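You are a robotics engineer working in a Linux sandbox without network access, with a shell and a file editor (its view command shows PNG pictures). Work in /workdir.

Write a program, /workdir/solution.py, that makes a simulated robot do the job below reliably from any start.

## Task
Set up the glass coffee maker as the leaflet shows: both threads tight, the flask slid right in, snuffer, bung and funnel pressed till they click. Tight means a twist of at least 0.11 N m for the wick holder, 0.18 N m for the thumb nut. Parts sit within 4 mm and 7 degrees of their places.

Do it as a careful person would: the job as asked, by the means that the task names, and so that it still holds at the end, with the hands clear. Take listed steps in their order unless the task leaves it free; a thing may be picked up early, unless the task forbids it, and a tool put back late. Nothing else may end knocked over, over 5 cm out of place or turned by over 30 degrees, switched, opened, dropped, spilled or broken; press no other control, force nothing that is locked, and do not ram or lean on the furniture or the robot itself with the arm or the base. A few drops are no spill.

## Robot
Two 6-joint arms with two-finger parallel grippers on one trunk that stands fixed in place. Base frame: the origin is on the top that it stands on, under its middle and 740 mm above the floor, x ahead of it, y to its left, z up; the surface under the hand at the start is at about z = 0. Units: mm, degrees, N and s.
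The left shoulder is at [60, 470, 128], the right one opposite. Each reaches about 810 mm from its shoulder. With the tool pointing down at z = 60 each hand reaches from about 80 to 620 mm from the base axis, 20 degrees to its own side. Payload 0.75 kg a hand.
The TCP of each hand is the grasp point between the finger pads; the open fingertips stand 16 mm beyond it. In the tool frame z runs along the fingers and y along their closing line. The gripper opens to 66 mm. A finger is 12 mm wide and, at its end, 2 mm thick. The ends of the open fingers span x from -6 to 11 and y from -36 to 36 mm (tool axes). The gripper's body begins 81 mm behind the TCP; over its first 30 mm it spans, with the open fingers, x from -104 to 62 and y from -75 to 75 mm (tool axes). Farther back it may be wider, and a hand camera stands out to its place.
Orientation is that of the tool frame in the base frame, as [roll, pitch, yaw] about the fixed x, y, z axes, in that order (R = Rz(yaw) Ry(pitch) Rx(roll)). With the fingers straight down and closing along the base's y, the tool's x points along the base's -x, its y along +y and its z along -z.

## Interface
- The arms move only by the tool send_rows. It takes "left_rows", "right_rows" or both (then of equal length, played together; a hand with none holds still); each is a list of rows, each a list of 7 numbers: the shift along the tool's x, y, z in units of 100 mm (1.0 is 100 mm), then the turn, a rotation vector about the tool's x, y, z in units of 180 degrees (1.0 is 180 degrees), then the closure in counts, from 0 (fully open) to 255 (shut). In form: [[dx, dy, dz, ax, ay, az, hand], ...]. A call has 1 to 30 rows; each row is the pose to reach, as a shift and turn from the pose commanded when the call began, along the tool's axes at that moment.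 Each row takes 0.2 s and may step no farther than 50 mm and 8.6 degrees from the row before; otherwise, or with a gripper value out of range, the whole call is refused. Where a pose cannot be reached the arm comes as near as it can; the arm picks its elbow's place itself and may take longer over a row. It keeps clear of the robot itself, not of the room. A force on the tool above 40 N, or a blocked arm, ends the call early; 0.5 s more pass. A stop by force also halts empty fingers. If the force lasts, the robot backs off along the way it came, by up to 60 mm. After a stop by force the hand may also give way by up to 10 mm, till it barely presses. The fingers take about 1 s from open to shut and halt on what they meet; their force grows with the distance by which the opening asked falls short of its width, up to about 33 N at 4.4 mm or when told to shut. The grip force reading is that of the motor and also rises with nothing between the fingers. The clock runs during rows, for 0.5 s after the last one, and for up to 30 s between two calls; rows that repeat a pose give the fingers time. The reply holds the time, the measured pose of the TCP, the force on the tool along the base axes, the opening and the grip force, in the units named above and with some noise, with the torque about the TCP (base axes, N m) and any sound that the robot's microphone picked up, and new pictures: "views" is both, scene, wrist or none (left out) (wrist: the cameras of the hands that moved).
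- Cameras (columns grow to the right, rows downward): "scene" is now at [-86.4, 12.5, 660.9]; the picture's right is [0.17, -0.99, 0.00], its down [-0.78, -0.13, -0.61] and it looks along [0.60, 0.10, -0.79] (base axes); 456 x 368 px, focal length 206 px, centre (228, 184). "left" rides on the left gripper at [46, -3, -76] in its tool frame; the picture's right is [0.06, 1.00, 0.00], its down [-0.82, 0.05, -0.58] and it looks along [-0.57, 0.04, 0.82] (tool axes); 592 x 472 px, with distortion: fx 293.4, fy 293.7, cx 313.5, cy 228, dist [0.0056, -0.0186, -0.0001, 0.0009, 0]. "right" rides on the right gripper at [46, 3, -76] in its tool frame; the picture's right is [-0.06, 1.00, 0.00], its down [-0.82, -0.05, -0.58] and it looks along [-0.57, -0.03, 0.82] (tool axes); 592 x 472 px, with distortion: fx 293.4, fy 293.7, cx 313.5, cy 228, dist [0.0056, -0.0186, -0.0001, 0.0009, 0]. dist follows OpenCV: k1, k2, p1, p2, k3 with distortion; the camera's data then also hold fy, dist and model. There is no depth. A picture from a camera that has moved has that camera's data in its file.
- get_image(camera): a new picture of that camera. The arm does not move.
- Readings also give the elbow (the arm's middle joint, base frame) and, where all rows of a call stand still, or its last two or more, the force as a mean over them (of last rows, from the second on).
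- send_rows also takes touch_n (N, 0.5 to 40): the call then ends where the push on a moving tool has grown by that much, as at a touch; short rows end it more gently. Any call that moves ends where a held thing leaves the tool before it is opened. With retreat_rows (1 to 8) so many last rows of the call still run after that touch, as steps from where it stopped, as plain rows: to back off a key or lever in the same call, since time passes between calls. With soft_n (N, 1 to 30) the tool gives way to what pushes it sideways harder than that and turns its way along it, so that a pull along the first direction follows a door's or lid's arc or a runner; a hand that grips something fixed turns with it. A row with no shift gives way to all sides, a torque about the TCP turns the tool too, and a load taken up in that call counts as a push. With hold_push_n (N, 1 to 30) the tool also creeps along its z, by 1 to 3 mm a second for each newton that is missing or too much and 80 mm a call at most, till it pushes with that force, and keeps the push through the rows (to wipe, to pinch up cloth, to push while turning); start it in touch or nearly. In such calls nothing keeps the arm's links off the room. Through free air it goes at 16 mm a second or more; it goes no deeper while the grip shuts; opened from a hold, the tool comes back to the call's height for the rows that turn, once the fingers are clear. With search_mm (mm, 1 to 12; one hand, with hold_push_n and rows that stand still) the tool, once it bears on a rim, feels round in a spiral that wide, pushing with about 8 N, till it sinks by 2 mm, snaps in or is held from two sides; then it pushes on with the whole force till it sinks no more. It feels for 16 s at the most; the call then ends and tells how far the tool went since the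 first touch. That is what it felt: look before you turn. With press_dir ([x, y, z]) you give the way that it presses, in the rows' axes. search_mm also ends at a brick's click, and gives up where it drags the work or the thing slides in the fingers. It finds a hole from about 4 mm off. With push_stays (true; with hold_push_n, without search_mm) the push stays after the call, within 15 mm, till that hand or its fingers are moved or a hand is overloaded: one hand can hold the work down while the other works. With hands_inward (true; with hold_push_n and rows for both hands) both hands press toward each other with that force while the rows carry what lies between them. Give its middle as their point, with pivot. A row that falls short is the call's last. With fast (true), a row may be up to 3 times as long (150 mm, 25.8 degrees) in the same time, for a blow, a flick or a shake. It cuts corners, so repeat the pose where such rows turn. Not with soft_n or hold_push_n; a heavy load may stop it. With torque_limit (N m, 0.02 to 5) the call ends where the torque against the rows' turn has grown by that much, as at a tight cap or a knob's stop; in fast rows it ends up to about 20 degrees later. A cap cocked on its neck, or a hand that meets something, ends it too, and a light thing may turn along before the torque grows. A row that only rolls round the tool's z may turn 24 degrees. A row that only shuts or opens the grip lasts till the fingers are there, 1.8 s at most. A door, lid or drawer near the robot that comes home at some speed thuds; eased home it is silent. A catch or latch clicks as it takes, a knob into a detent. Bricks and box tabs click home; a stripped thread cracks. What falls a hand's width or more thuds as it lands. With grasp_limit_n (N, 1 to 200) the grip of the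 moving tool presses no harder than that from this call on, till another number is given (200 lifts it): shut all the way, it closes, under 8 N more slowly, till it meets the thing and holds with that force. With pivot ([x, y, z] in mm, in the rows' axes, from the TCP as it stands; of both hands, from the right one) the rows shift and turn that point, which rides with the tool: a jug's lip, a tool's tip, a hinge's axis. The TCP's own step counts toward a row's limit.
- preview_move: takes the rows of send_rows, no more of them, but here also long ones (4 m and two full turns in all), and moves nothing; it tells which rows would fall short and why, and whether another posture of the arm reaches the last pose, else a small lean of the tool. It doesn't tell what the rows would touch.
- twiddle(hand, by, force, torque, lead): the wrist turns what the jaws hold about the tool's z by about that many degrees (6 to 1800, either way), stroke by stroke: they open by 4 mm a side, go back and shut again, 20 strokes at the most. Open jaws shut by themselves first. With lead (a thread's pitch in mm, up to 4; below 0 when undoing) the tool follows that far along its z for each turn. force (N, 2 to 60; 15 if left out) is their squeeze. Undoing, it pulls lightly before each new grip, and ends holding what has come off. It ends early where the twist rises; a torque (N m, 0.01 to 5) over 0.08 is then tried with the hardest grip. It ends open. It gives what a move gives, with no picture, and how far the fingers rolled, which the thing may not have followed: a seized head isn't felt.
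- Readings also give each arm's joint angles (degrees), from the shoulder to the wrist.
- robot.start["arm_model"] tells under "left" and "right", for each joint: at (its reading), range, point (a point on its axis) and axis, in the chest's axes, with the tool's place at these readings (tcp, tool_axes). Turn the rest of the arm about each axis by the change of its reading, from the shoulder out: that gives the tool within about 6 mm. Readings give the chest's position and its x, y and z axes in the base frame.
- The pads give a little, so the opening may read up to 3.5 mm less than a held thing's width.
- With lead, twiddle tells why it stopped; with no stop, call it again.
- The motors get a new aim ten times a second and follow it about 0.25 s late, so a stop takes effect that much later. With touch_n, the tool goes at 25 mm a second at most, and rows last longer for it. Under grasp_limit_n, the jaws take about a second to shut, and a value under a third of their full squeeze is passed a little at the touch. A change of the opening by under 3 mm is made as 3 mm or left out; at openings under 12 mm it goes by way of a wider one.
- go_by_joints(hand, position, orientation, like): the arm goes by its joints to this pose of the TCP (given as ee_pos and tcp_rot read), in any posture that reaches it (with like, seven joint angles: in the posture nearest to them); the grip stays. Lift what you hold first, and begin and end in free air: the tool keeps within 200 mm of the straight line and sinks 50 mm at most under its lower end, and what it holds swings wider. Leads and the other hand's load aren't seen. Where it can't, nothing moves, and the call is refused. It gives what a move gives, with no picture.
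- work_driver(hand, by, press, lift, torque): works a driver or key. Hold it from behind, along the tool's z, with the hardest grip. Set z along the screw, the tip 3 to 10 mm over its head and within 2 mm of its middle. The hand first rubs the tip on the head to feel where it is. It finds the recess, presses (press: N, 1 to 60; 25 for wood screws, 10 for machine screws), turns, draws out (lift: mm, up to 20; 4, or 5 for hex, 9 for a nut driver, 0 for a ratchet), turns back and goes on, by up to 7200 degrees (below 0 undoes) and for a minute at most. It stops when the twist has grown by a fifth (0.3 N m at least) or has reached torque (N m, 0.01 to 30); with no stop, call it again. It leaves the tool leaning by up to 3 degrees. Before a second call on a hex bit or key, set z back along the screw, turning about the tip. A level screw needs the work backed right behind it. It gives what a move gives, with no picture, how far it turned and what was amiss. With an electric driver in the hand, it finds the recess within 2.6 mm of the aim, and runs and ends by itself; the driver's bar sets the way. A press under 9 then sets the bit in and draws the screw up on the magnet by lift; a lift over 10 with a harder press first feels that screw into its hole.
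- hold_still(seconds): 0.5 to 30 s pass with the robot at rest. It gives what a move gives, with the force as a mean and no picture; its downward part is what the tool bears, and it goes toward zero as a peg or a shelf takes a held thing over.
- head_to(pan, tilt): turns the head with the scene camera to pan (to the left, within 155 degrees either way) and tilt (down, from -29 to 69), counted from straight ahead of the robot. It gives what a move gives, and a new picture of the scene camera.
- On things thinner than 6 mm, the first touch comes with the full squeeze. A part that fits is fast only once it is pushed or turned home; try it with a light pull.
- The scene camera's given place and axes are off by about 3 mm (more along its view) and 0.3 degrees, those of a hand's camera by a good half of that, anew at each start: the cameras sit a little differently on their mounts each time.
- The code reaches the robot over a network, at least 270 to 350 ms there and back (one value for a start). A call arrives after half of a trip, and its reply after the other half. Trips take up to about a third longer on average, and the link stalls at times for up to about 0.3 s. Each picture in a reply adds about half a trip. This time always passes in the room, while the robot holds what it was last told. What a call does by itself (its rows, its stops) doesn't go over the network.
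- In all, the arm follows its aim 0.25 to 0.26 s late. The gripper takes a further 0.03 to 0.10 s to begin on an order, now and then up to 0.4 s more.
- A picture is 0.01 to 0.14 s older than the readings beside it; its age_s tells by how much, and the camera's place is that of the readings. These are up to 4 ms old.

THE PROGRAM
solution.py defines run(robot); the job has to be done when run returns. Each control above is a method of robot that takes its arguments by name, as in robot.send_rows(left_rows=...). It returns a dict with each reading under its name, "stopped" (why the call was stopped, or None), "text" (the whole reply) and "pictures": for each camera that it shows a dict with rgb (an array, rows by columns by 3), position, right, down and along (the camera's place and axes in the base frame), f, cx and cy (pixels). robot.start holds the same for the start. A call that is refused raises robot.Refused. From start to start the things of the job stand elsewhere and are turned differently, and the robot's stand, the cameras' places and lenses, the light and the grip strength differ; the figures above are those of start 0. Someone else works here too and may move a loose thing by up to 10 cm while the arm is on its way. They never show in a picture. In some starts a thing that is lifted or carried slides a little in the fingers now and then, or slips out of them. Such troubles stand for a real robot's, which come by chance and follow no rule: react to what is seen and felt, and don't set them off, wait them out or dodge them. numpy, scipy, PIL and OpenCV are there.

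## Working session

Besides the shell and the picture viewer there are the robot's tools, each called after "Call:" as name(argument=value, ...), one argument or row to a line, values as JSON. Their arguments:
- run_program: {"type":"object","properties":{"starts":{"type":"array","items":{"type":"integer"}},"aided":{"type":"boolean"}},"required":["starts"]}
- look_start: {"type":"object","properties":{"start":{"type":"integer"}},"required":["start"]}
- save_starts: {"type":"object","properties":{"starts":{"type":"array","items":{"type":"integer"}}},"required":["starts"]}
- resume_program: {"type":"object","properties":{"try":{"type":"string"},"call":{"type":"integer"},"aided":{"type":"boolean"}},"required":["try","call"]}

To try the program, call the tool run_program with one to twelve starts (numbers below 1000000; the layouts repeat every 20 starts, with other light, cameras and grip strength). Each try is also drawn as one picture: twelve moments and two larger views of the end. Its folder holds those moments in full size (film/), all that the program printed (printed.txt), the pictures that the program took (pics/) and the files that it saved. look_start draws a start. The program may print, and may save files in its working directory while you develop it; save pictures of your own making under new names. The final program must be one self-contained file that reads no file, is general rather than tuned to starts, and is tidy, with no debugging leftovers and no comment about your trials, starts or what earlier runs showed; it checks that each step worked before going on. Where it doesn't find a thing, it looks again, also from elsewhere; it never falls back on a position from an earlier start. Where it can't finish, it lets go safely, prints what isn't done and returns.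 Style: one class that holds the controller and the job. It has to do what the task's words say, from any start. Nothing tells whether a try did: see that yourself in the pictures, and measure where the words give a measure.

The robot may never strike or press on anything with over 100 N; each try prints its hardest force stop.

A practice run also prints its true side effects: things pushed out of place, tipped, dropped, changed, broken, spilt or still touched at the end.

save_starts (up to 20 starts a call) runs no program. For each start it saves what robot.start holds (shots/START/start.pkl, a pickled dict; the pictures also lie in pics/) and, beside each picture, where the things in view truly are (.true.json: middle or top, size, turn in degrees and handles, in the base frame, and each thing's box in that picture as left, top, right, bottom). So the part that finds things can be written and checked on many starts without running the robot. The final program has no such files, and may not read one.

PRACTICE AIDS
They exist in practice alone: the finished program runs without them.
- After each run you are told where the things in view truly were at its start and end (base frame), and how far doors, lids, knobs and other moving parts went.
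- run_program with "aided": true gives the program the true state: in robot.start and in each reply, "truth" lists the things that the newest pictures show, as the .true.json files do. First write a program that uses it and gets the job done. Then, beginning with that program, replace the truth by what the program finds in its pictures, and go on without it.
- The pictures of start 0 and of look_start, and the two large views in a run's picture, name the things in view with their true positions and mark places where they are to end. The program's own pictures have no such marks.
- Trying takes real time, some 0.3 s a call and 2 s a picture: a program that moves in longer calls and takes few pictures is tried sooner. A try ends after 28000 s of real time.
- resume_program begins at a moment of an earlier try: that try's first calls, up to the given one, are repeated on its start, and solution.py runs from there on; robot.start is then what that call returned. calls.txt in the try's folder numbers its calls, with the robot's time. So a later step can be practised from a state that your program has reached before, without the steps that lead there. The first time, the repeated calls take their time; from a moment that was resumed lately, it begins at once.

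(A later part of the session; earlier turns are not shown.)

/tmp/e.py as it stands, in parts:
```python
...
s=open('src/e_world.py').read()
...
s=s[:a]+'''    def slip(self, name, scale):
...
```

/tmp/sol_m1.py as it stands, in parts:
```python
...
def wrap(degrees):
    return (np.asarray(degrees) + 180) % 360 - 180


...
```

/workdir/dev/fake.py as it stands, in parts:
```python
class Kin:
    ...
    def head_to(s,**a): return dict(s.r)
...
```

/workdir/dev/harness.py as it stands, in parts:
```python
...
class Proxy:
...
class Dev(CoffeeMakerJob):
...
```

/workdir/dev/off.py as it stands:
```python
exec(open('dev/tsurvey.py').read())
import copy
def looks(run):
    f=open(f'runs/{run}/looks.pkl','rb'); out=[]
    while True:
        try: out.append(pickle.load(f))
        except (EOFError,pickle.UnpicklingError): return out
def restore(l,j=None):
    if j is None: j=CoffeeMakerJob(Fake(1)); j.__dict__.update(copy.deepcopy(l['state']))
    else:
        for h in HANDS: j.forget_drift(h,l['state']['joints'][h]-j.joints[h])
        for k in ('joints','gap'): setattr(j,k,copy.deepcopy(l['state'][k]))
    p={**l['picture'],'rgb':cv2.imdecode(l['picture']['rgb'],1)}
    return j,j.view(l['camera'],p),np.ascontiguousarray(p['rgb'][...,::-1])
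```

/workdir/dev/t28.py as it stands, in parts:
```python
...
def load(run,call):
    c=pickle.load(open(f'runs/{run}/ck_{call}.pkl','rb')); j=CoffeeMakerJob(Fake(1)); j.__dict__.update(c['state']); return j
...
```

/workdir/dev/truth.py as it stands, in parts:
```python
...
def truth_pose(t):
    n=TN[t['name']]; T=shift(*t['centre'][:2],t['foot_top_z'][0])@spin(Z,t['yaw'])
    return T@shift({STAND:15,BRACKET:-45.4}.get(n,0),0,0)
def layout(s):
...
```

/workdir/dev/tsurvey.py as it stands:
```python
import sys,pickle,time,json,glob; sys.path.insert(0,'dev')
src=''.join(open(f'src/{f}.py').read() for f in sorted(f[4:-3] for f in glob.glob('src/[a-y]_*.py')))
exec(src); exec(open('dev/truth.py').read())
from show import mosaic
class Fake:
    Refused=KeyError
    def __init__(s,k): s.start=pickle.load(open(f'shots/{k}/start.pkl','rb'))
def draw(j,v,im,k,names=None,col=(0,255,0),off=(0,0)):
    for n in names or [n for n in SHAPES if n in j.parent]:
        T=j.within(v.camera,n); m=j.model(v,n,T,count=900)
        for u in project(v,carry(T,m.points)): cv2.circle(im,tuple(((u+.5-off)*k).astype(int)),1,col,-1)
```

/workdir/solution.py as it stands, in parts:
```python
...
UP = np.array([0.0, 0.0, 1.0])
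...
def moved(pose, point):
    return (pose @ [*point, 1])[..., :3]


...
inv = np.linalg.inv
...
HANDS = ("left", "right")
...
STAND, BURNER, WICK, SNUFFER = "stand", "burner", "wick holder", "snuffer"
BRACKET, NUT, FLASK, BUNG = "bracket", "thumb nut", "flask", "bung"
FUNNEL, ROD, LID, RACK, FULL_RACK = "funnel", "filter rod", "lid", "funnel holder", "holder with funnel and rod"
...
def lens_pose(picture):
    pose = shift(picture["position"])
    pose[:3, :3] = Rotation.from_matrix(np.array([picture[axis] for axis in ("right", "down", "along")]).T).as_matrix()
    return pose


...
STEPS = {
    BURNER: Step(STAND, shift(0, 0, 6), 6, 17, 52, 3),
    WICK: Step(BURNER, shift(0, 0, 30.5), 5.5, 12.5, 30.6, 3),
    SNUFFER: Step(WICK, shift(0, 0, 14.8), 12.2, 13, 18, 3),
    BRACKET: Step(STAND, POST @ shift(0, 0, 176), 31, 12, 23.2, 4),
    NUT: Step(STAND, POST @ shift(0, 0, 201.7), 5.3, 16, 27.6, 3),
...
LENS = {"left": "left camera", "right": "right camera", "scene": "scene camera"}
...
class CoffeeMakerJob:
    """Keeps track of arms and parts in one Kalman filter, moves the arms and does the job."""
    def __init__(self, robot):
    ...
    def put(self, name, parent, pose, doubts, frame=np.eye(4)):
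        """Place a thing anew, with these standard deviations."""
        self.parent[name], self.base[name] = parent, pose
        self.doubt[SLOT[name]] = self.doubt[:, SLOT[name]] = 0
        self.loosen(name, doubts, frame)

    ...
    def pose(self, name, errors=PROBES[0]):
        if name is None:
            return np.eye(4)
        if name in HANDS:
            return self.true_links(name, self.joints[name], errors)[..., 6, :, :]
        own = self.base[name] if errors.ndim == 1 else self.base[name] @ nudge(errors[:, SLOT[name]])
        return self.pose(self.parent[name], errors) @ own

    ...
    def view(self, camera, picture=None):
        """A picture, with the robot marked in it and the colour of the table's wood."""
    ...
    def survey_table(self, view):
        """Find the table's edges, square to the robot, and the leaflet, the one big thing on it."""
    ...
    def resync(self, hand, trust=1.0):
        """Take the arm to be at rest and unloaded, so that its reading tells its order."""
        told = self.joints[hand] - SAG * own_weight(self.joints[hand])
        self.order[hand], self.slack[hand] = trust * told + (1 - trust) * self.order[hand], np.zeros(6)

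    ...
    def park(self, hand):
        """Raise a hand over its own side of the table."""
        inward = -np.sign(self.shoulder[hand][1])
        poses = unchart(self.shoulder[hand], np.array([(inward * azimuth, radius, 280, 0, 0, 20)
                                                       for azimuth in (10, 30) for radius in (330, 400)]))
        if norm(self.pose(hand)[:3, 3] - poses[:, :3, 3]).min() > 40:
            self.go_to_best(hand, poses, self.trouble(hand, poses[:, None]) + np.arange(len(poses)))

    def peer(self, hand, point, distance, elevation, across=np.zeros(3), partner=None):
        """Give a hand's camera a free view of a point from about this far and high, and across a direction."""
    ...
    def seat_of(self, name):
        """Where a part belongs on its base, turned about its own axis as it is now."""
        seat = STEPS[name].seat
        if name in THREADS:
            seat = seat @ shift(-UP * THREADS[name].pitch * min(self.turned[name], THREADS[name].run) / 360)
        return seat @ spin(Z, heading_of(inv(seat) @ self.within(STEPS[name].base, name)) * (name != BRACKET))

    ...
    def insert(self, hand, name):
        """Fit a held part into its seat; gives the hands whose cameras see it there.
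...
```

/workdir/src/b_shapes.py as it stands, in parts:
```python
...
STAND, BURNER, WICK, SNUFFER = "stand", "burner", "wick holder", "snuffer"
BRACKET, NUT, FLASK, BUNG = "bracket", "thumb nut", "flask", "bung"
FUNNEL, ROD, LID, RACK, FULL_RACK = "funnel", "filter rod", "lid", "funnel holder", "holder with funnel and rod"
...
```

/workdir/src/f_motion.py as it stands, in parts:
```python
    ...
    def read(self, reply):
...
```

```bash
cd /workdir && cat > dev/t71.py <<'EOF'
"""true wick angle against the burner, look by look"""
exec(open('dev/off.py').read()); import glob
for run in sorted(sum([glob.glob(f'runs/{r}_start*') for r in sys.argv[1:]],[])):
    L=looks(run[5:])
    if not L: continue
    n,b=WICK,BURNER; tot=None; seq=[]
    for l in L:
        d={TN.get(t['name']):t for t in l['truth'] or []}; s=l['state']
        if n in d and b in d and s['parent'][n]==b:
            a=d[b]['yaw']-d[n]['yaw']
            if tot is None: tot=0; p=a; pt=0; y0=d[b]['yaw']
            else:
                dt=s['turned'][n]-pt; step=(a-p)
                if dt>236 or dt>100 and s['turned'][n]==600: dt=60
                step=dt+wrap(step-dt); tot+=step; p=a; pt=s['turned'][n]
            e=(f"{tot:.0f}/{s['turned'][n]:.0f}(b{wrap(y0-d[b]['yaw']):.0f} T{s['tightness'][n]:.2f} z{d[n]['centre'][2]:.0f})")
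            if not seq or seq[-1]!=e: seq.append(e)
    print(run[5:],' '.join(seq[:14]))
EOF
python3 dev/t71.py 056 2>&1 | cut -c1-420; head -c 1500 dev/t44.py; echo; head -c 1500 dev/t46.py
```

```text
056_start100 0/0(b0 T0.00 z50) 30/30(b0 T0.00 z50) 60/60(b0 T0.00 z49) 90/90(b0 T0.00 z49) 119/120(b1 T0.00 z49) 149/150(b2 T0.00 z49) 179/180(b2 T0.00 z49) 209/210(b5 T0.00 z49) 238/240(b6 T0.00 z48) 269/270(b6 T0.00 z48) 298/300(b7 T0.00 z48) 327/330(b7 T0.00 z48) 357/360(b8 T0.00 z48) 387/390(b8 T0.00 z48)
056_start102 0/0(b0 T0.00 z50) 122/125(b4 T0.00 z49) 245/250(b6 T0.00 z48) 368/375(b7 T0.00 z48) 493/500(b8 T0.00 z47) 617/625(b9 T0.00 z46) 710/750(b41 T0.00 z46) 720/780(b47 T0.00 z46) 720/810(b64 T0.00 z46) 720/840(b68 T0.00 z46) 720/870(b88 T0.13 z46) 721/900(b113 T0.20 z46) 720/900(b113 T0.20 z46)
056_start104 0/0(b0 T0.00 z50) 124/125(b1 T0.00 z49) 248/250(b3 T0.00 z48) 372/375(b4 T0.00 z48) 497/500(b4 T0.00 z47) 622/625(b5 T0.00 z46) 720/750(b29 T0.00 z46) 720/780(b44 T0.00 z46) 720/810(b66 T0.11 z46) 721/840(b88 T0.15 z46) 720/840(b88 T0.15 z46) 721/840(b88 T0.15 z46) 720/840(b89 T0.15 z46) 721/840(b88 T0.15 z46)
056_start111 0/0(b0 T0.00 z50) 123/125(b2 T0.00 z49) 246/250(b2 T0.00 z48) 370/375(b3 T0.00 z48) 494/500(b5 T0.00 z47) 618/625(b6 T0.00 z46) 707/750(b42 T0.00 z46) 719/780(b58 T0.15 z46)
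056_start112 0/0(b0 T0.00 z50) 118/120(b1 T0.00 z49) 237/240(b2 T0.00 z48) 356/360(b3 T0.00 z48) 475/480(b4 T0.00 z47) 594/600(b5 T0.00 z46) 705/720(b14 T0.00 z46) 720/750(b27 T0.00 z46) 720/780(b46 T0.13 z46) 719/780(b47 T0.13 z46)
056_start113 0/0(b0 T0.00 z50) 138/140(b1 T0.00 z49) 276/280(b2 T0.00 z48) 414/420(b4 T0.00 z47) 551/560(b7 T0.00 z47) 687/700(b11 T0.00 z46) 713/750(b34 T0.00 z46) 720/780(b48 T0.10 z46) 720/810(b71 T0.16 z46) 720/810(b70 T0.16 z46) 719/810(b70 T0.16 z46) 720/810(b70 T0.16 z46) 719/810(b70 T0.16 z46) 720/810(b70 T0.16 z46)
056_start114 0/0(b0 T0.00 z50) 55/55(b1 T0.00 z49) 109/110(b2 T0.00 z49) 164/165(b2 T0.00 z49) 218/220(b3 T0.00 z49) 273/275(b3 T0.00 z48) 327/330(b3 T0.00 z48) 382/385(b4 T0.00 z48) 437/440(b4 T0.00 z47) 492/495(b4 T0.00 z47) 547/550(b4 T0.00 z47) 601/605(b5 T0.00 z46) 656/660(b5 T0.00 z46) 708/715(b8 T0.00 z46)
056_start115 0/0(b0 T0.00 z50) 103/105(b1 T0.00 z49) 206/210(b3 T0.00 z49) 312/315(b3 T0.00 z48) 413/420(b6 T0.00 z47) 518/525(b6 T0.00 z47) 622/630(b8 T0.00 z46) 705/735(b30 T0.00 z46) 719/765(b43 T0.12 z46) 719/795(b66 T0.20 z46) 720/795(b66 T0.20 z46) 719/795(b67 T0.20 z46)
056_start116 0/0(b0 T0.00 z50) 124/125(b1 T0.00 z49) 247/250(b3 T0.00 z48) 372/375(b3 T0.00 z48) 493/500(b7 T0.00 z47) 617/625(b8 T0.00 z46) 710/750(b40 T0.00 z46) 719/780(b51 T0.12 z46) 719/810(b72 T0.15 z46) 720/810(b71 T0.15 z46) 719/810(b72 T0.15 z46)
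056_start117 0/0(b0 T0.00 z50) 124/125(b1 T0.00 z49) 245/250(b4 T0.00 z48) 370/375(b4 T0.00 z48) 493/500(b6 T0.00 z47) 618/625(b6 T0.00 z46) 709/750(b39 T0.00 z46) 720/780(b58 T0.10 z46) 720/810(b87 T0.13 z46) 720/810(b86 T0.13 z46)
056_start118 0/0(b0 T0.00 z50) 125/125(b0 T0.00 z49) 249/250(b1 T0.00 z48) 373/375(b2 T0.00 z48) 497/500(b3 T0.00 z47) 621/625(b4 T0.00 z46) 714/750(b36 T0.00 z46) 721/780(b46 T0.00 z46) 720/810(b67 T0.00 z46) 720/840(b90 T0.13 z46) 721/870(b114 T0.17 z46) 721/870(b114 T0.17 z47) 720/870(b115 T0.17 z46) 721/870(b114 T0.17 z46)
056_start119 0/0(b0 T0.00 z50) 122/125(b3 T0.00 z49) 246/250(b4 T0.00 z48) 370/375(b5 T0.00 z48) 495/500(b6 T0.00 z47) 619/625(b7 T0.00 z46) 706/750(b44 T0.00 z46) 721/780(b52 T0.07 z46) 721/810(b66 T0.07 z46) 720/840(b88 T0.13 z46)
import sys; A=sys.argv[1:]; sys.argv=sys.argv[:1]
exec(open('dev/t11.py').read().split("if __name__")[0])
for k in map(int,A):
    r,j=setup(k); out=[]
    for n in STEPS:
        kinds=grasps_of(n); poses=off_table(j.pose(n)@np.vstack([k.poses for k in kinds]))
        now=min(j.pickings(h,n,poses).min() for h in HANDS)
        with j.foreseeing(n):
            p={h:j.pickings(h,n,poses) for h in HANDS}; f={h:j.fittings(h,n,kinds) for h in HANDS}
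        out.append(f"{n[:4]} {now:.0f}/{min(p[h].min() for h in HANDS):.0f}/{min((p[h]+f[h]).min() for h in HANDS):.0f}")
    print(k,' '.join(out),flush=True)

import re,glob,sys
for f in sorted(sum([glob.glob(f'runs/{r}_start*/log.txt') for r in sys.argv[1:]],[])):
    on=False; out=[]
    for l in open(f):
        if l.startswith('==='): on=l.startswith('=== screw wick')
        m=re.match(r'\d+ t\d+ (\S+) \w n(\d+) p\[(.*?)\] F\[(.*?)\]',l)
        if on and m:
            z=float(m.group(3).split()[2])
            if m.group(1).endswith('shut_on/grip'): z0=z; out.append(f'| {z:.1f}'); k=0
            elif 'stroke/' in m.group(1):
                k+=1
                if k<=2: out.append(f'{z-z0:.1f}')
    print(f[5:16],' '.join(out[:24]))
```

```bash
cd /workdir && tail -5 runs/060_start216/calls.txt; tail -3 runs/060_start218/calls.txt; grep -n "#" solution.py | grep -v "# ---" | cut -c1-170 | head -80; python3 -m pyflakes solution.py 2>&1 | head; grep -n "open(\|pickle\|truth\|import " solution.py
```

```text
754 1560.5 s send_rows
755 1560.8 s get_image
756 1562.0 s get_image
757 1568.5 s send_rows
758 1574.3 s send_rows
801 1777.3 s get_image
802 1784.3 s send_rows
803 1790.0 s send_rows
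425:# Colours as logarithms of green, red over green and green over blue, less those of the table's wood.
623:# What a part goes on, its pose there, how far above that it begins to enter, the height and width at which it is
624:# gripped, and the light push under which it goes in. Threaded parts are given as resting on the start of the thread.
640:# Degrees till a thread seats, mm a turn, the twist to reach, the push while turning and how much higher to grip for it.
645:# How far things may give way, along and about their own axes, when something is fitted onto them.
650:# The leans at which parts come to rest on the table; they are put down at the first.
654:NECK_GRASPS = {BRACKET: (shift(29, 0, -1.5), 0, 180), FLASK: (shift(0, 0, -30), 90, 120)}  # with the range of tilts
735:    return np.where((name == FLASK) & (np.abs(lean) > 12), np.sign(lean) * LEANS[FLASK][1], lean)  # lest it topple
788:        self.leaflet = np.vstack([self.table + [0, 0, 0, 20], LEAFLET_TOP])  # till it is found it may be anywhere
1021:            if len(absent) < max(len(seen), 1):  # else the first may have been moved and misled the rest
1614:        if name == FUNNEL:  # pressed from the side of the fork's mouth, it does not drive the flask out
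1724:        return fit and not (name == SNUFFER and tipped(rest))  # which of its ends is open shows only when it stands
1839:        aim = moved(self.pose(FLASK), nose(FLASK)) - (start @ PAD)[:3, 3]  # so that the flask does not tip in the fork
1846:                break  # one that had popped out beneath it has clicked anew as well
1904:            self.attach(name, BRACKET)  # it hangs in the fork already, from where it is pushed in
1911:        if name == ROD:  # it drops the last bit and the funnel's throat centres it
2023:        if name == NUT:  # the post stands at the stand's edge, where a push on the nut would not keep the stand still
2051:        if name == NUT:  # it has drawn the bracket level
python3.13: No module named pyflakes
5:from collections import namedtuple
6:from contextlib import contextmanager, suppress
7:from functools import cache
8:from types import SimpleNamespace
10:import cv2
11:import numpy as np
12:from scipy.spatial import KDTree
13:from scipy.spatial.distance import cdist
14:from scipy.spatial.transform import Rotation
```

```bash
cd /workdir && python3 - <<'EOF'
import glob,json,os
import numpy as np
# which hand pictures of the unaided tries look at the burner after the snuffer step
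for r in ('060_start216','060_start218'):
    fs=sorted(glob.glob(f'runs/{r}/pics/*.json'),key=lambda f:int(os.path.basename(f).split('_')[0]))
    print(r,len(fs),open(fs[-1]).read()[:400])
EOF
sed -n 1,30p solution.py; sed -n 773,806p solution.py
```

```text
060_start216 155 {"position": [105.6, -145.0, 363.4], "right": [-0.4847, 0.8747, -0.002], "down": [0.0037, 0.0043, 1.0], "along": [0.8747, 0.4847, -0.0054], "f": 293.4, "cx": 313.5, "cy": 228.0, "fy": 293.7, "dist": [0.0056, -0.0186, -0.0001, 0.0009, 0], "model": "radial", "age_s": 0.051}
060_start218 163 {"position": [32.6, -79.2, 359.1], "right": [-0.4264, 0.9003, 0.088], "down": [0.0826, -0.0582, 0.9949], "along": [0.9008, 0.4314, -0.0495], "f": 293.4, "cx": 313.5, "cy": 228.0, "fy": 293.7, "dist": [0.0056, -0.0186, -0.0001, 0.0009, 0], "model": "radial", "age_s": 0.052}
"""Set up the glass coffee maker with two arms.

Poses are 4 x 4 matrices; lengths are in mm, angles in degrees and forces in N.
"""
from collections import namedtuple
from contextlib import contextmanager, suppress
from functools import cache
from types import SimpleNamespace

import cv2
import numpy as np
from scipy.spatial import KDTree
from scipy.spatial.distance import cdist
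from scipy.spatial.transform import Rotation

X, Y, Z = range(3)
UP = np.array([0.0, 0.0, 1.0])
PROBE, FREE = 1e-3, 1e3


# ------------------------------------------------------------------ poses

def shift(*offset):
    """Pure shift, given as three numbers or as an array of vectors."""
    offset = np.asarray(offset[0] if len(offset) == 1 else offset, float)
    pose = np.tile(np.eye(4), offset.shape[:-1] + (1, 1))
    pose[..., :3, 3] = offset
    return pose


class CoffeeMakerJob:
    """Keeps track of arms and parts in one Kalman filter, moves the arms and does the job."""

    def __init__(self, robot):
        self.robot, self.mishaps = robot, (RuntimeError, ValueError, IndexError, cv2.error, robot.Refused)
        self.random = np.random.default_rng(0)
        self.shoulder = {hand: np.array(robot.start["arm_model"][hand]["point"][1]) + robot.start["chest position"]
                         for hand in HANDS}
        self.read_tool, self.joints, self.gap = {}, {}, {}
        self.order, self.slack = dict.fromkeys(HANDS, 0), {}
        self.opening = {hand: WIDEST for hand in HANDS}
        self.parent, self.base, self.wood = {}, {}, {}
        self.lost, self.tumbled = set(THINGS).difference(IN_RACK), set()
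        self.sides, self.rear = (-560, 560), ROBOT_REAR
        self.table = prism([(x, y) for x in (-50, 380) for y in (-340, 340)])
        self.leaflet = np.vstack([self.table + [0, 0, 0, 20], LEAFLET_TOP])  # till it is found it may be anywhere
        self.daring, self.heard, self.bumped = 0, "", False
        self.vain_searches = dict.fromkeys(THINGS, 0)
        self.turned, self.tightness = dict.fromkeys(THREADS, 0), dict.fromkeys(THREADS, 0)
        self.bias = np.zeros(6 * len(SLOTS))
        self.doubt = np.zeros((len(self.bias),) * 2)
        self.read(robot.start)
        for hand in HANDS:
            self.resync(hand)
            self.put(FOOT[hand], None, shift(self.shoulder[hand]), (2, 2, 2, 0.15, 0.15, 0))
            self.put(LENS[hand], hand, inv(self.read_tool[hand]) @ lens_pose(robot.start["pictures"][hand]),
                     (1.8, 1.8, 2.5, 0.18, 0.18, 0.18))
            self.bias[SLOT[hand, "flex"]] = USUAL_FLEX
            for kind, doubts in JOINT_DOUBTS.items():
                self.doubt[SLOT[hand, kind], SLOT[hand, kind]] = np.diag(np.square(doubts))
        for name in THINGS:
            self.put(name, RACK if name in IN_RACK else None, IN_RACK.get(name, NOWHERE), (1, 1, 0.5, 0.7, 0.7, 0))

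    # ------------------------------------------------------------- filter
```

```bash
cd /workdir && sed -n 808,820p solution.py; sed -n 1007,1052p solution.py; sed -n 1455,1567p solution.py; cat dev/truth.py | head -20; cat mk.sh
```

```text
    def put(self, name, parent, pose, doubts, frame=np.eye(4)):
        """Place a thing anew, with these standard deviations."""
        self.parent[name], self.base[name] = parent, pose
        self.doubt[SLOT[name]] = self.doubt[:, SLOT[name]] = 0
        self.loosen(name, doubts, frame)

    def lose(self, name):
        """Note that a part has gone down near where it was, and may lie any way."""
        self.put(name, None, resting(name, self.pose(name)), np.zeros(6))
        self.lost.add(name)
        self.tumbled.add(name)

    def loosen(self, name, doubts, frame=np.eye(4)):
    def look(self, camera):
        """Take a picture, sight what it should show and seek in it what is missing."""
        view = self.view(camera)
        hulls = {name: carry(self.within(view.camera, name), HULLS[name])
                 for name in THINGS if name not in self.lost & self.tumbled or self.parent[name]}
        share = {name: (cells_of(view, hull)[1] & (norm(hull) < view.reach)).mean() for name, hull in hulls.items()}
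        names = sorted(filter(share.get, share), key=lambda name: -share[name] * BULK[name] / norm(hulls[name]).mean())
        before, trials = (self.bias, self.doubt, self.base), []
        for first in range(min(len(names), 3) or 1):
            self.bias, self.doubt, self.base = (store.copy() for store in before)
            verdicts = {name: self.sight(view, name) for name in names[first:] + names[:first]}
            seen = [name for name in verdicts if verdicts[name]]
            absent = [name for name in verdicts if verdicts[name] is False and share[name] > 0.7]
            trials.append((seen, absent, self.bias, self.doubt, self.base))
            if len(absent) < max(len(seen), 1):  # else the first may have been moved and misled the rest
                break
        view.seen, view.absent, self.bias, self.doubt, self.base = max(trials, key=lambda trial: len(trial[0]))
        self.lost = self.lost.union(name for name in view.absent if self.parent[name] is None).difference(view.seen)
        view.seen += self.find(view)
        return view

    def survey_table(self, view):
        """Find the table's edges, square to the robot, and the leaflet, the one big thing on it."""
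        points = plan_points()
        xs, ys = points[0, :, 0], points[:, 0, 1]
        cells, shown = cells_of(view, carry(inv(self.pose(view.camera)), points))
        light, red, yellow = np.moveaxis((view.hues - view.wood)[cells], -1, 0)
        pale = shown & (yellow + 0.15 * np.clip(light, -0.7, 0.3) < -0.19)
        wood, ahead = shown & ~pale & (red > -0.12), (xs > 200) & (xs < 380)
        self.sides = ys[wood[:, ahead].sum(1) > 0.6 * shown[:, ahead].sum(1)][[0, -1]]
        seen = wood.sum(0) > 30
        tones = np.interp(xs, xs[seen], np.ma.median(np.ma.array(light - 2 * red, mask=~wood), 0)[seen])
        steps = np.convolve(np.pad(tones, 8, "edge"), np.sign(np.arange(-8, 9)) / 8, "valid")
        edges = [xs[(sense * steps * beside).argmax()] if (sense * steps * beside).max() > 0.2 else end
                 for sense, beside, end in ((-1, xs < -30, xs[0]), (1, xs > 250, xs[-1]))]
        self.table, self.rear = prism([(x, y) for x in edges for y in self.sides]), min(edges[0], ROBOT_REAR)
        pale = np.uint8(pale & (beyond(self.table, points) < -10))
        pales, woods = (cv2.blur(np.float32(mask), (29, 29)) for mask in (pale, wood))
        near = cv2.dilate(np.uint8((pales > 0.2) & (pales > 5 * woods)), np.ones((37, 37)))
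        hidden = points[cv2.morphologyEx(pale & near, cv2.MORPH_OPEN, np.ones((7, 7))) > 0]
        self.leaflet = np.array([(0, 0, 1, NOWHERE[2, 3])])
        if len(hidden):
            self.leaflet = np.vstack([prism(hidden) + [0, 0, 0, 10], LEAFLET_TOP])
        if len(hidden) and beyond(self.table, hidden).max() < -25 < hidden[:, 0].min():
            self.leaflet = np.vstack([self.leaflet, wedge(hidden, self.pose(view.camera)[:3, 3], LEAFLET_TOP[3])])

    def go_to_best(self, hand, poses, costs):
        """Travel to the cheapest of some poses that a way leads to; gives its index."""
        costs = costs + self.random.normal(size=len(costs)) * self.daring
        for _ in range(4):
            best = costs.argmin()
            if costs[best] == np.inf:
                break
            way = self.route(hand, poses[best])
            if way is not None:
                self.follow(hand, way)
                return best
            costs[norm(six_of(inv(poses[best]) @ poses) * [1, 1, 1, 3, 3, 3]) < 90] = np.inf
        raise RuntimeError(f"no clear way for the {hand} arm")

    # ---------------------------------------------------------- searching

    def park(self, hand):
        """Raise a hand over its own side of the table."""
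        inward = -np.sign(self.shoulder[hand][1])
        poses = unchart(self.shoulder[hand], np.array([(inward * azimuth, radius, 280, 0, 0, 20)
                                                       for azimuth in (10, 30) for radius in (330, 400)]))
        if norm(self.pose(hand)[:3, 3] - poses[:, :3, 3]).min() > 40:
            self.go_to_best(hand, poses, self.trouble(hand, poses[:, None]) + np.arange(len(poses)))

    def peer(self, hand, point, distance, elevation, across=np.zeros(3), partner=None):
        """Give a hand's camera a free view of a point from about this far and high, and across a direction."""
        headings, tilts = np.mgrid[-180:180:15, -45:76:10].reshape(2, -1)
        lens, poses, costs = self.base[LENS[hand]], [], []
        for stretch in (1, 1.25, 1.6):
            sightline = carry(lens, np.outer(np.linspace(0, stretch * distance, 21), unit(np.array([0, -0.28, 1]))))
            tools = shift(point) @ spin(Z, headings) @ spin(Y, 180 - tilts) @ shift(-sightline[-1])
            rays = unit(moved(tools, lens[:3, 3]) - point)
            riders = np.vstack([self.riders(hand), np.c_[sightline[2:15], np.zeros(13)]])
            poses.append(tools)
            costs.append(self.trouble(hand, tools[:, None], riders=riders, partner=partner) + 30 * (stretch - 1)
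                         + np.abs(np.degrees(np.arcsin(rays[:, 2])) - elevation) / 3 + 25 * (rays @ across) ** 2
                         + norm((self.solve(hand, tools) - self.joints[hand]) * JOINT_EFFORT) / 30)
        self.go_to_best(hand, np.vstack(poses), np.concatenate(costs))
        return self.look(hand)

    def overlook(self, point, distance):
        """Look down at a point with an empty hand, as a rule the nearer one."""
        hand = "left" if point[1] > 10 * self.daring * self.random.normal() else "right"
        hand = OTHER[hand] if self.held(hand) else hand
        self.park(OTHER[hand])
        self.grip(hand, WIDEST)
        return self.peer(hand, point, distance, 70)

    def haunts(self, name):
        """Where to look for a thing: where it was, where the head may see it or cannot see, then all of the table."""
        for hand in HANDS:
            self.park(hand)
        view, shape = self.look("scene"), self.shape_of(name)
        guesses = sorted(self.candidates(view, shape, view.reach), key=lambda guess: -guess[0])
        poses = [self.pose(name)] * bool(self.pose(name)[2, 3] > -100) + [pose for _, pose in guesses[:4]]
        spots = [anchor_of(name, pose) for pose in poses + (self.seats(name) if name in self.tumbled else [])]
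        eye = self.pose(view.camera)[:3, 3]
        rays = [anchor_of(tall, self.pose(tall)) - eye for tall in filter(self.known, (FUNNEL, FLASK, RACK, STAND))]
        spots += [eye - ray * eye[2] / ray[2] for ray in rays]
        sweep = self.table_points(60)
        sweep = sweep[np.min([norm(sweep - shoulder * [1, 1, 0]) for shoulder in self.shoulder.values()], 0) > 130]
        return np.array(spots + sorted(sweep, key=lambda spot: norm(spot - (spots or [sweep.mean(0)])[0])))

    def seek(self, name):
        """Make sure that a thing's place is known; how one lies that has tumbled is settled from close by."""
        if self.known(name):
            return
        root = next(lost for lost in self.lost if name in self.family(lost))
        if self.daring and root in LEANS:
            self.tumbled.add(root)
        spots = self.haunts(root) if self.vain_searches[root] < 3 else []
        while len(spots) and not self.known(name):
            spot, spots = spots[0], spots[1:]
            with suppress(RuntimeError):
                view = self.overlook(spot, 380 - spot[2] if self.lost & {STAND, FLASK, FUNNEL, RACK} else 280)
                ahead = carry(inv(self.pose(view.camera)), spots[:, None] + 25 * np.vstack([np.eye(3), -np.eye(2, 3)]))
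                spots = spots[~(cells_of(view, ahead)[1] & (norm(ahead) < reach_for(view, root))).all(1)]
                if root in self.tumbled - self.lost and self.parent[root] is None:
                    self.lost.add(root)
                    self.overlook(anchor_of(root, self.pose(root)), 140 + SPAN[root])
        if not self.known(name):
            self.vain_searches[root] += 1
            raise RuntimeError(f"the {name} is nowhere to be seen")

    def take_stock(self):
        """After a bump, see what is no longer where it was, and find it."""
        self.bumped = False
        for hand in HANDS:
            self.park(hand)
        for name in self.look("scene").absent:
            self.seek(name)

    def survey(self, camera):
        """Take in the table with the head's camera, the arms out of the way."""
        self.read(self.robot.head_to(pan=0, tilt=66))
        self.put(LENS[camera], None, lens_pose(self.reply["pictures"][camera]), (3, 3, 5, 0.3, 0.3, 0.3))
        for hand in HANDS:
            self.park(hand)
        view = self.view(camera)
        self.survey_table(view)
        self.find(view)
        for hand in HANDS:
            self.fit_fingers(hand)

    def calibrate(self, name):
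        """Let both hands' cameras look at one thing and all round it, which tells how their arms truly stand."""
        for hand in HANDS:
            self.seek(name)
            self.park(OTHER[hand])
            self.peer(hand, self.pose(name)[:3, 3], 380, 60)

    # ------------------------------------------------------------ fitting

TN={'coffee maker stand':STAND,'spirit burner':BURNER,'wick holder':WICK,'snuffer cap':SNUFFER,'flask bracket':BRACKET,'thumb nut':NUT,'coffee flask':FLASK,'rubber bung':BUNG,'glass funnel':FUNNEL,'filter rod':ROD,'funnel lid':LID,'funnel holder':RACK,'leaflet':'leaflet'}
def truth_pose(t):
    n=TN[t['name']]; T=shift(*t['centre'][:2],t['foot_top_z'][0])@spin(Z,t['yaw'])
    return T@shift({STAND:15,BRACKET:-45.4}.get(n,0),0,0)
def layout(s):
    import glob,json
    out={}
    for k in (s%20,s%20+20,s%20+40,s):
        for f in glob.glob(f'/workdir/shots/{k}/pics/*.true.json'):
            for t in json.load(open(f))['things']:
                if t['name'] in TN: out[TN[t['name']]]=truth_pose(t)
    if RACK not in out and ROD in out: out[RACK]=shift(out[FUNNEL][:3,3]*[1,1,0])@spin(Z,np.degrees(np.arctan2(*(out[ROD]-out[FUNNEL])[1::-1,3])))@shift(30,0,0)
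    if RACK in out: out[FULL_RACK]=out[RACK]
    return out
np.set_printoptions(precision=2,suppress=True,linewidth=200)
DEBUG=False
cat src/[a-z]_*.py ${1:+dev/harness.py dev/$1.py} > solution.py; python3 -c "import solution"
rm -f log.txt looks.pkl sends.pkl
```

```bash
cd /workdir && cat > dev/m6.py <<'EOF'

def run(robot):
    """measure the end state of a finished try"""
    s=pickle.load(open('/workdir/shots/1/start.pkl','rb'))
    j=Dev.__new__(Dev); CoffeeMakerJob.__init__(j,SimpleNamespace(start=s,Refused=robot.Refused))
    j.robot=Proxy(robot); j.read(robot.start); [j.resync(h) for h in HANDS]
    try:
        j.read(j.robot.head_to(pan=0,tilt=66))
        j.put(LENS['scene'],None,lens_pose(j.reply['pictures']['scene']),(3,3,5,.3,.3,.3))
        j.survey_table(j.view('scene'))
        T=j.robot.truth
        j.put(STAND,None,truth_pose(T[STAND]),(1,1,.1,.1,.1,1)); j.turned={WICK:720,NUT:2160}
        for n in STEPS: j.put(n,STEPS[n].base,j.seat_of(n),(1,1,1,1,1,1))
        lay=layout(int(open('/workdir/dev/which').read()))
        j.put(RACK,None,lay[RACK],(3,3,1,1,1,3)); j.lost=set()
        for hand in HANDS:
            if SNUFFER in T and WICK in T: break
            try:
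                j.peer(hand,j.pose(SNUFFER)[:3,3]+5*UP,190,12); j.park(hand)
            except RuntimeError as e: print(hand,e)
        S=truth_pose(T[STAND])
        for n in STEPS:
            t=T.get(n)
            print(n, 'not in view' if t is None else f"{moved(inv(S),np.array(t['centre'],float)).round(1)} z{t['foot_top_z']} tilt {t['tilt']}")
    except Exception: print(traceback.format_exc(limit=-3))
EOF
echo 216 > dev/which; sh mk.sh m6; python3 - <<'EOF'
import sys; sys.path.insert(0,'/workdir')
import solution as S
for k in (216,218,223,220,200): print(k, S.RACK in S.layout(k))
EOF
rm -f log.txt looks.pkl sends.pkl
```

```text
216 True
218 True
223 True
220 True
200 True
```

Call:
resume_program(
  try="060_start216",
  call=758,
  aided=true,
)

```text
start 216: the program ran to its end; ended at 1576 s after 2 calls; force stops 0; side effects: none; picture: runs/061_start216/film.png
truly, at the start (base frame, mm): coffee maker stand middle [205.0, -32.0, 104.0], turned 96.0 degrees; spirit burner middle [303.0, -201.0, 18.0], turned 97.0 degrees; flask bracket middle [194.0, -228.0, 10.0], turned 59.0 degrees; coffee flask middle [234.0, 165.0, 63.0], turned 91.0 degrees; filter rod middle [100.0, 320.0, 75.0], turned 71.0 degrees; funnel lid middle [276.0, 276.0, 17.0], turned 119.0 degrees; wick holder middle [354.0, -16.0, 14.0], turned 115.0 degrees; snuffer cap middle [283.0, -264.0, 9.0], turned 99.0 degrees; thumb nut middle [387.0, -332.0, 12.0], turned 91.0 degrees; rubber bung middle [359.0, 143.0, 12.0], turned 73.0 degrees; glass funnel middle [74.0, 244.0, 127.0], turned 71.0 degrees; funnel holder middle [80.0, 274.0, 65.0], turned 71.0 degrees
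truly, at the end (base frame, mm): coffee maker stand middle [230.0, -89.0, 104.0], turned 99.0 degrees; spirit burner middle [227.0, -73.0, 24.0], turned -178.0 degrees; flask bracket middle [232.0, -100.0, 186.0], turned 98.0 degrees; coffee flask middle [228.0, -74.0, 139.0], turned -119.0 degrees; filter rod middle [229.0, -73.0, 249.0], turned 146.0 degrees; funnel lid middle [229.0, -74.0, 328.0], turned 16.0 degrees; wick holder middle [227.0, -73.0, 46.0], turned -51.0 degrees; snuffer cap middle [227.0, -73.0, 56.0], turned -130.0 degrees; thumb nut middle [239.0, -145.0, 207.0], turned 103.0 degrees; rubber bung middle [228.0, -74.0, 201.0], turned 124.0 degrees; glass funnel middle [228.0, -74.0, 209.0], turned 155.0 degrees
burner [ 1.3  0.5 24. ] z[6.0, 42.0] tilt 0
wick holder [ 1.3  0.5 46. ] z[32.0, 59.0] tilt 0
snuffer [ 1.3  0.5 56. ] z[47.0, 65.0] tilt 0
bracket [-26.2  -0.3 186. ] z[176.0, 196.0] tilt 0
thumb nut [-71.7  -0.1 207. ] z[196.0, 219.0] tilt 0
flask [  0.1  -0.4 139. ] z[76.0, 202.0] tilt 0
bung [  0.1  -0.4 201. ] z[189.0, 213.0] tilt 0
funnel [  0.1  -0.4 209. ] z[101.0, 318.0] tilt 0
filter rod [  1.   -1.5 249. ] z[191.0, 308.0] tilt 0
lid [ -0.   -1.4 328. ] z[311.0, 345.0] tilt 0
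```

```bash
cd /workdir; echo 218 > dev/which; tail -22 solution.py | head -5; tail -1 runs/060_start218/calls.txt runs/060_start223/calls.txt runs/059_start202/calls.txt runs/059_start211/calls.txt 2>/dev/null || for r in 060_start218 060_start223 059_start202 059_start211; do echo $r $(tail -n 1 runs/$r/calls.txt); done
```

```text
    s=pickle.load(open('/workdir/shots/1/start.pkl','rb'))
    j=Dev.__new__(Dev); CoffeeMakerJob.__init__(j,SimpleNamespace(start=s,Refused=robot.Refused))
    j.robot=Proxy(robot); j.read(robot.start); [j.resync(h) for h in HANDS]
    try:
        j.read(j.robot.head_to(pan=0,tilt=66))
060_start218 803 1790.0 s send_rows
060_start223 778 1687.3 s send_rows
059_start202 793 1679.6 s send_rows
059_start211 746 1562.1 s send_rows
```

Call:
resume_program(
  try="060_start218",
  call=803,
  aided=true,
)

```text
start 218: the program ran to its end; ended at 1792 s after 2 calls; force stops 0; side effects: none; picture: runs/062_start218/film.png
truly, at the start (base frame, mm): coffee maker stand middle [166.0, -20.0, 104.0], turned 110.0 degrees; spirit burner middle [371.0, -196.0, 18.0], turned 89.0 degrees; flask bracket middle [194.0, -303.0, 10.0], turned 107.0 degrees; coffee flask middle [345.0, 201.0, 63.0], turned 105.0 degrees; filter rod middle [97.0, 255.0, 75.0], turned 59.0 degrees; funnel lid middle [300.0, 319.0, 17.0], turned 119.0 degrees; wick holder middle [303.0, -113.0, 14.0], turned 99.0 degrees; snuffer cap middle [354.0, -319.0, 9.0], turned 117.0 degrees; thumb nut middle [233.0, -414.0, 12.0], turned 126.0 degrees; rubber bung middle [317.0, 12.0, 12.0], turned 65.0 degrees; glass funnel middle [56.0, 186.0, 127.0], turned 59.0 degrees
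truly, at the end (base frame, mm): coffee maker stand middle [166.0, -21.0, 104.0], turned 110.0 degrees; spirit burner middle [161.0, -7.0, 24.0], turned 83.0 degrees; flask bracket middle [171.0, -31.0, 186.0], turned 109.0 degrees; coffee flask middle [163.0, -7.0, 139.0], turned -94.0 degrees; filter rod middle [163.0, -8.0, 249.0], turned 133.0 degrees; funnel lid middle [164.0, -7.0, 328.0], turned -20.0 degrees; thumb nut middle [186.0, -74.0, 207.0], turned 177.0 degrees; rubber bung middle [163.0, -7.0, 201.0], turned 51.0 degrees; glass funnel middle [163.0, -7.0, 209.0], turned 101.0 degrees
burner [-0.1 -0.1 24. ] z[6.0, 42.0] tilt 0
wick holder [-0.1 -0.1 46. ] z[32.0, 59.0] tilt 0
snuffer [-0.1 -0.1 56. ] z[47.0, 65.0] tilt 0
bracket [-26.1  -1.3 186. ] z[176.0, 196.0] tilt 0
thumb nut [-71.6  -0.7 207. ] z[196.0, 219.0] tilt 0
flask [ -0.8  -2.  139. ] z[76.0, 202.0] tilt 0
bung [ -0.8  -2.  201. ] z[189.0, 213.0] tilt 0
funnel [ -0.8  -2.  209. ] z[101.0, 318.0] tilt 0
filter rod [ -1.8  -1.6 249. ] z[191.0, 308.0] tilt 0
lid [ -1.2  -2.9 328. ] z[311.0, 345.0] tilt 0
```

```bash
cd /workdir; echo 202 > dev/which; grep -c "measure the end state" solution.py
```

```text
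1
```

Call:
resume_program(
  try="059_start202",
  call=793,
  aided=true,
)

```text
start 202: the program ran to its end; ended at 1682 s after 2 calls; force stops 0; side effects: none; picture: runs/063_start202/film.png
truly, at the start (base frame, mm): coffee maker stand middle [163.0, -26.0, 104.0], turned 71.0 degrees; spirit burner middle [317.0, -198.0, 18.0], turned 99.0 degrees; flask bracket middle [112.0, -303.0, 10.0], turned 91.0 degrees; coffee flask middle [317.0, 217.0, 63.0], turned 73.0 degrees; filter rod middle [150.0, 244.0, 75.0], turned 61.0 degrees; funnel lid middle [323.0, 324.0, 17.0], turned 84.0 degrees; wick holder middle [244.0, -193.0, 14.0], turned 100.0 degrees; snuffer cap middle [251.0, -255.0, 9.0], turned 113.0 degrees; thumb nut middle [290.0, -336.0, 12.0], turned 70.0 degrees; rubber bung middle [328.0, 118.0, 12.0], turned 89.0 degrees; glass funnel middle [111.0, 174.0, 127.0], turned 61.0 degrees; funnel holder middle [122.0, 202.0, 65.0], turned 61.0 degrees
truly, at the end (base frame, mm): coffee maker stand middle [163.0, -26.0, 104.0], turned 71.0 degrees; spirit burner middle [168.0, -13.0, 24.0], turned -1.0 degrees; flask bracket middle [161.0, -38.0, 186.0], turned 68.0 degrees; coffee flask middle [171.0, -14.0, 139.0], turned 81.0 degrees; filter rod middle [170.0, -13.0, 249.0], turned 104.0 degrees; funnel lid middle [170.0, -15.0, 328.0], turned 131.0 degrees; wick holder middle [168.0, -13.0, 46.0], turned 51.0 degrees; thumb nut middle [144.0, -80.0, 207.0], turned 164.0 degrees; rubber bung middle [171.0, -14.0, 201.0], turned 64.0 degrees; glass funnel middle [171.0, -14.0, 209.0], turned 126.0 degrees
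burner [-1.1 -0.5 24. ] z[6.0, 42.0] tilt 0
wick holder [-1.1 -0.5 46. ] z[32.0, 59.0] tilt 0
snuffer [-1.1 -0.5 56. ] z[47.0, 65.0] tilt 0
bracket [-27.  -2. 186.] z[176.0, 196.0] tilt 0
thumb nut [-72.2   0.4 207. ] z[196.0, 219.0] tilt 0
flask [ -1.   -3.7 139. ] z[76.0, 202.0] tilt 0
bung [ -1.   -3.7 201. ] z[189.0, 213.0] tilt 0
funnel [ -1.   -3.7 209. ] z[101.0, 318.0] tilt 0
filter rod [ -0.4  -2.4 249. ] z[191.0, 308.0] tilt 0
lid [ -2.3  -3.  328. ] z[311.0, 345.0] tilt 0
```

```bash
cd /workdir && sh mk.sh && cmp solution.py old/final1.py && echo restored
cat > dev/t72.py <<'EOF'
"""bracket's true yaw and place against the stand, by step"""
exec(open('dev/off.py').read()); import glob
for run in sorted(sum([glob.glob(f'runs/{r}_start*') for r in sys.argv[1:]],[])):
    try: L=looks(run[5:])
    except Exception: continue
    if not L: continue
    groups={}
    for l in L:
        d={TN.get(t['name']):t for t in l['truth'] or []}; s=l['state']
        if BRACKET in d and STAND in d and s['parent'][BRACKET]==STAND:
            t=s['turned'][NUT]
            stage='pre' if t==0 else 'run' if t<2000 else 'late' if s['tightness'][NUT]<.27 else 'tight'
            for n in (FLASK,BUNG,FUNNEL,LID):
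                if s['parent'][n]==STEPS[n].base: stage=n[:4]
            y=wrap(d[BRACKET]['yaw']-d[STAND]['yaw'])
            f=moved(inv(truth_pose(d[STAND])),np.array(d[FLASK]['centre'],float))[:2] if FLASK in d and s['parent'][FLASK]==BRACKET else None
            groups.setdefault(stage,[]).append((y,f))
    out=[]
    for k,v in groups.items():
        fs=[f for _,f in v if f is not None]
        out.append(f"{k} {np.mean([y for y,_ in v]):+.1f}"+(f" f{np.mean(fs,0).round(1)}" if fs and k in('flas','lid') else ''))
    print(run[5:],' | '.join(out))
EOF
python3 dev/t72.py 055 056 2>&1 | cut -c1-220; grep -n "BRACKET" src/b_shapes.py; grep -n "POST" src/b_shapes.py
```

```text
restored
055_start100 pre +0.0 | run +0.0 | late +0.0 | tight +0.0 | flas +0.0 f[-0.7 -0. ] | bung +0.0 | funn +0.0 | lid +0.0 f[ 0.5 -0.8]
055_start101 pre +0.0 | run +0.0 | tight +0.0 | flas +0.0 f[-1.2 -0.7] | bung +0.0 | funn +0.0 | lid +0.0 f[0.  0.2]
055_start102 
055_start103 pre +0.0 | run +0.0 | late +0.0 | tight +0.0 | flas +0.0 f[-1.  -0.7] | bung +0.0 | funn +0.0 | lid +0.0 f[-0.2 -1.1]
055_start104 pre +0.0 | run -0.1 | late +0.0 | tight +0.0 | flas +0.0 f[-0.4  0.3] | bung +0.0 | funn +0.0 | lid +0.0 f[-1.1 -0.1]
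055_start105 pre +0.0 | run +0.0 | late +0.0 | tight -1.0 | flas -1.0 f[-0.4 -0.7] | bung -1.0 | funn -1.0 | lid -1.0 f[ 0.8 -1.2]
055_start106 pre +0.0 | run +0.0 | late +0.0 | tight -1.0 | flas -1.0 f[-0.5 -1. ] | bung -1.0 | funn -1.0 | lid -1.0 f[-0.6 -0.8]
055_start107 pre +0.0 | run +0.0 | late -1.0 | tight +0.0 | flas +0.0 f[-1.  -0.2] | bung +0.0 | funn +0.0 | lid +0.0 f[-1.   0.8]
055_start108 pre +0.0 | run +0.0 | late +0.0 | tight -1.0 | flas -1.0 f[-1.1 -1.7] | bung -1.0 | funn -1.0 | lid -1.0 f[-0.1 -1.8]
055_start109 pre +0.0 | run +0.0 | late +0.0 | tight -1.0 | flas -1.0 f[-0.9 -0.9] | bung -1.0 | funn -1.0 | lid -1.0 f[0.1 0.1]
055_start110 pre +0.0 | run -0.0 | late -0.7 | tight -1.0 | flas -1.0 f[-0.8 -1.5] | bung -1.0 | funn -1.0 | lid -1.0 f[-0.7 -0.5]
055_start111 
056_start100 pre +0.0 | run +0.0 | late -1.0 | tight -0.8 | flas +0.0 f[-0.7 -1. ] | bung +0.0 | funn +0.0 | lid +0.0 f[-0.7 -0. ]
056_start102 pre +0.0 | run +0.0 | tight -1.0 | flas -1.0 f[-0.4 -1.5] | bung -1.0 | funn -1.0 | lid -1.0 f[-0.8 -1.4]
056_start104 pre +0.0 | run +0.0 | late +0.0 | tight -1.0 | flas -1.0 f[-1.2 -0.4] | bung -0.9 | funn -1.0 | lid -1.0 f[-1.1 -0.5]
056_start111 pre +0.0 | run -0.1 | tight +0.0
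056_start112 pre +0.0 | run -0.1 | tight -0.8 | flas -0.2 f[-1.7 -1.4] | bung -0.8 | funn +0.0 | lid +0.0 f[-1.   0.7]
056_start113 pre +0.0 | run +0.0 | late -1.0 | tight +0.0 | flas +0.0 f[-0.9 -0.4] | bung +0.0 | funn +0.0 | lid +0.0 f[-0.5  0.8]
056_start114 pre +0.0 | run +0.0 | late +0.0 | tight -1.0 | flas -1.0 f[-0.8 -1.2] | bung -1.0 | funn -1.0 | lid -1.0 f[-0.7 -1.2]
056_start115 pre +0.0 | run +0.0 | late -1.0 | tight -1.0 | flas -1.0 f[-0.1 -1.8] | bung -1.0 | funn -1.0 | lid -1.0 f[-0.  -0.8]
056_start116 pre +0.0 | run +0.0 | late +0.0 | tight -1.0 | flas -1.0 f[-1.3 -1.4] | bung -1.0 | funn -1.0 | lid -1.0 f[-1.  -0.5]
056_start117 pre +0.0 | run +0.0 | tight +0.0 | flas +0.0 f[-0.7 -0. ] | bung +0.0 | funn +0.0 | lid +0.0 f[-0.6  1.3]
056_start118 pre +0.0 | run +0.0 | late -1.0 | tight -1.0 | flas -1.0 f[-1.3 -0.8] | bung -1.2 | funn -2.0 | lid -2.0 f[-0.8 -2. ]
056_start119 pre +0.0 | run +0.0 | late +0.0 | tight -1.0
6:BRACKET, NUT, FLASK, BUNG = "bracket", "thumb nut", "flask", "bung"
8:THINGS = (STAND, BURNER, WICK, SNUFFER, BRACKET, NUT, FLASK, BUNG, FUNNEL, ROD, LID, RACK)
155:    BRACKET: [
173:ANGULAR = (STAND, BRACKET, RACK, FULL_RACK)
9:POST = shift(-72, 0, 0)
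138:              frame=POST),
140:        solid("steel", [(0, 193.9), (2.4, 193.9), (2.4, 207), (0, 207)], frame=POST)],
```

```bash
cd /workdir && sh mk.sh m1
```

```text
(no output)
```

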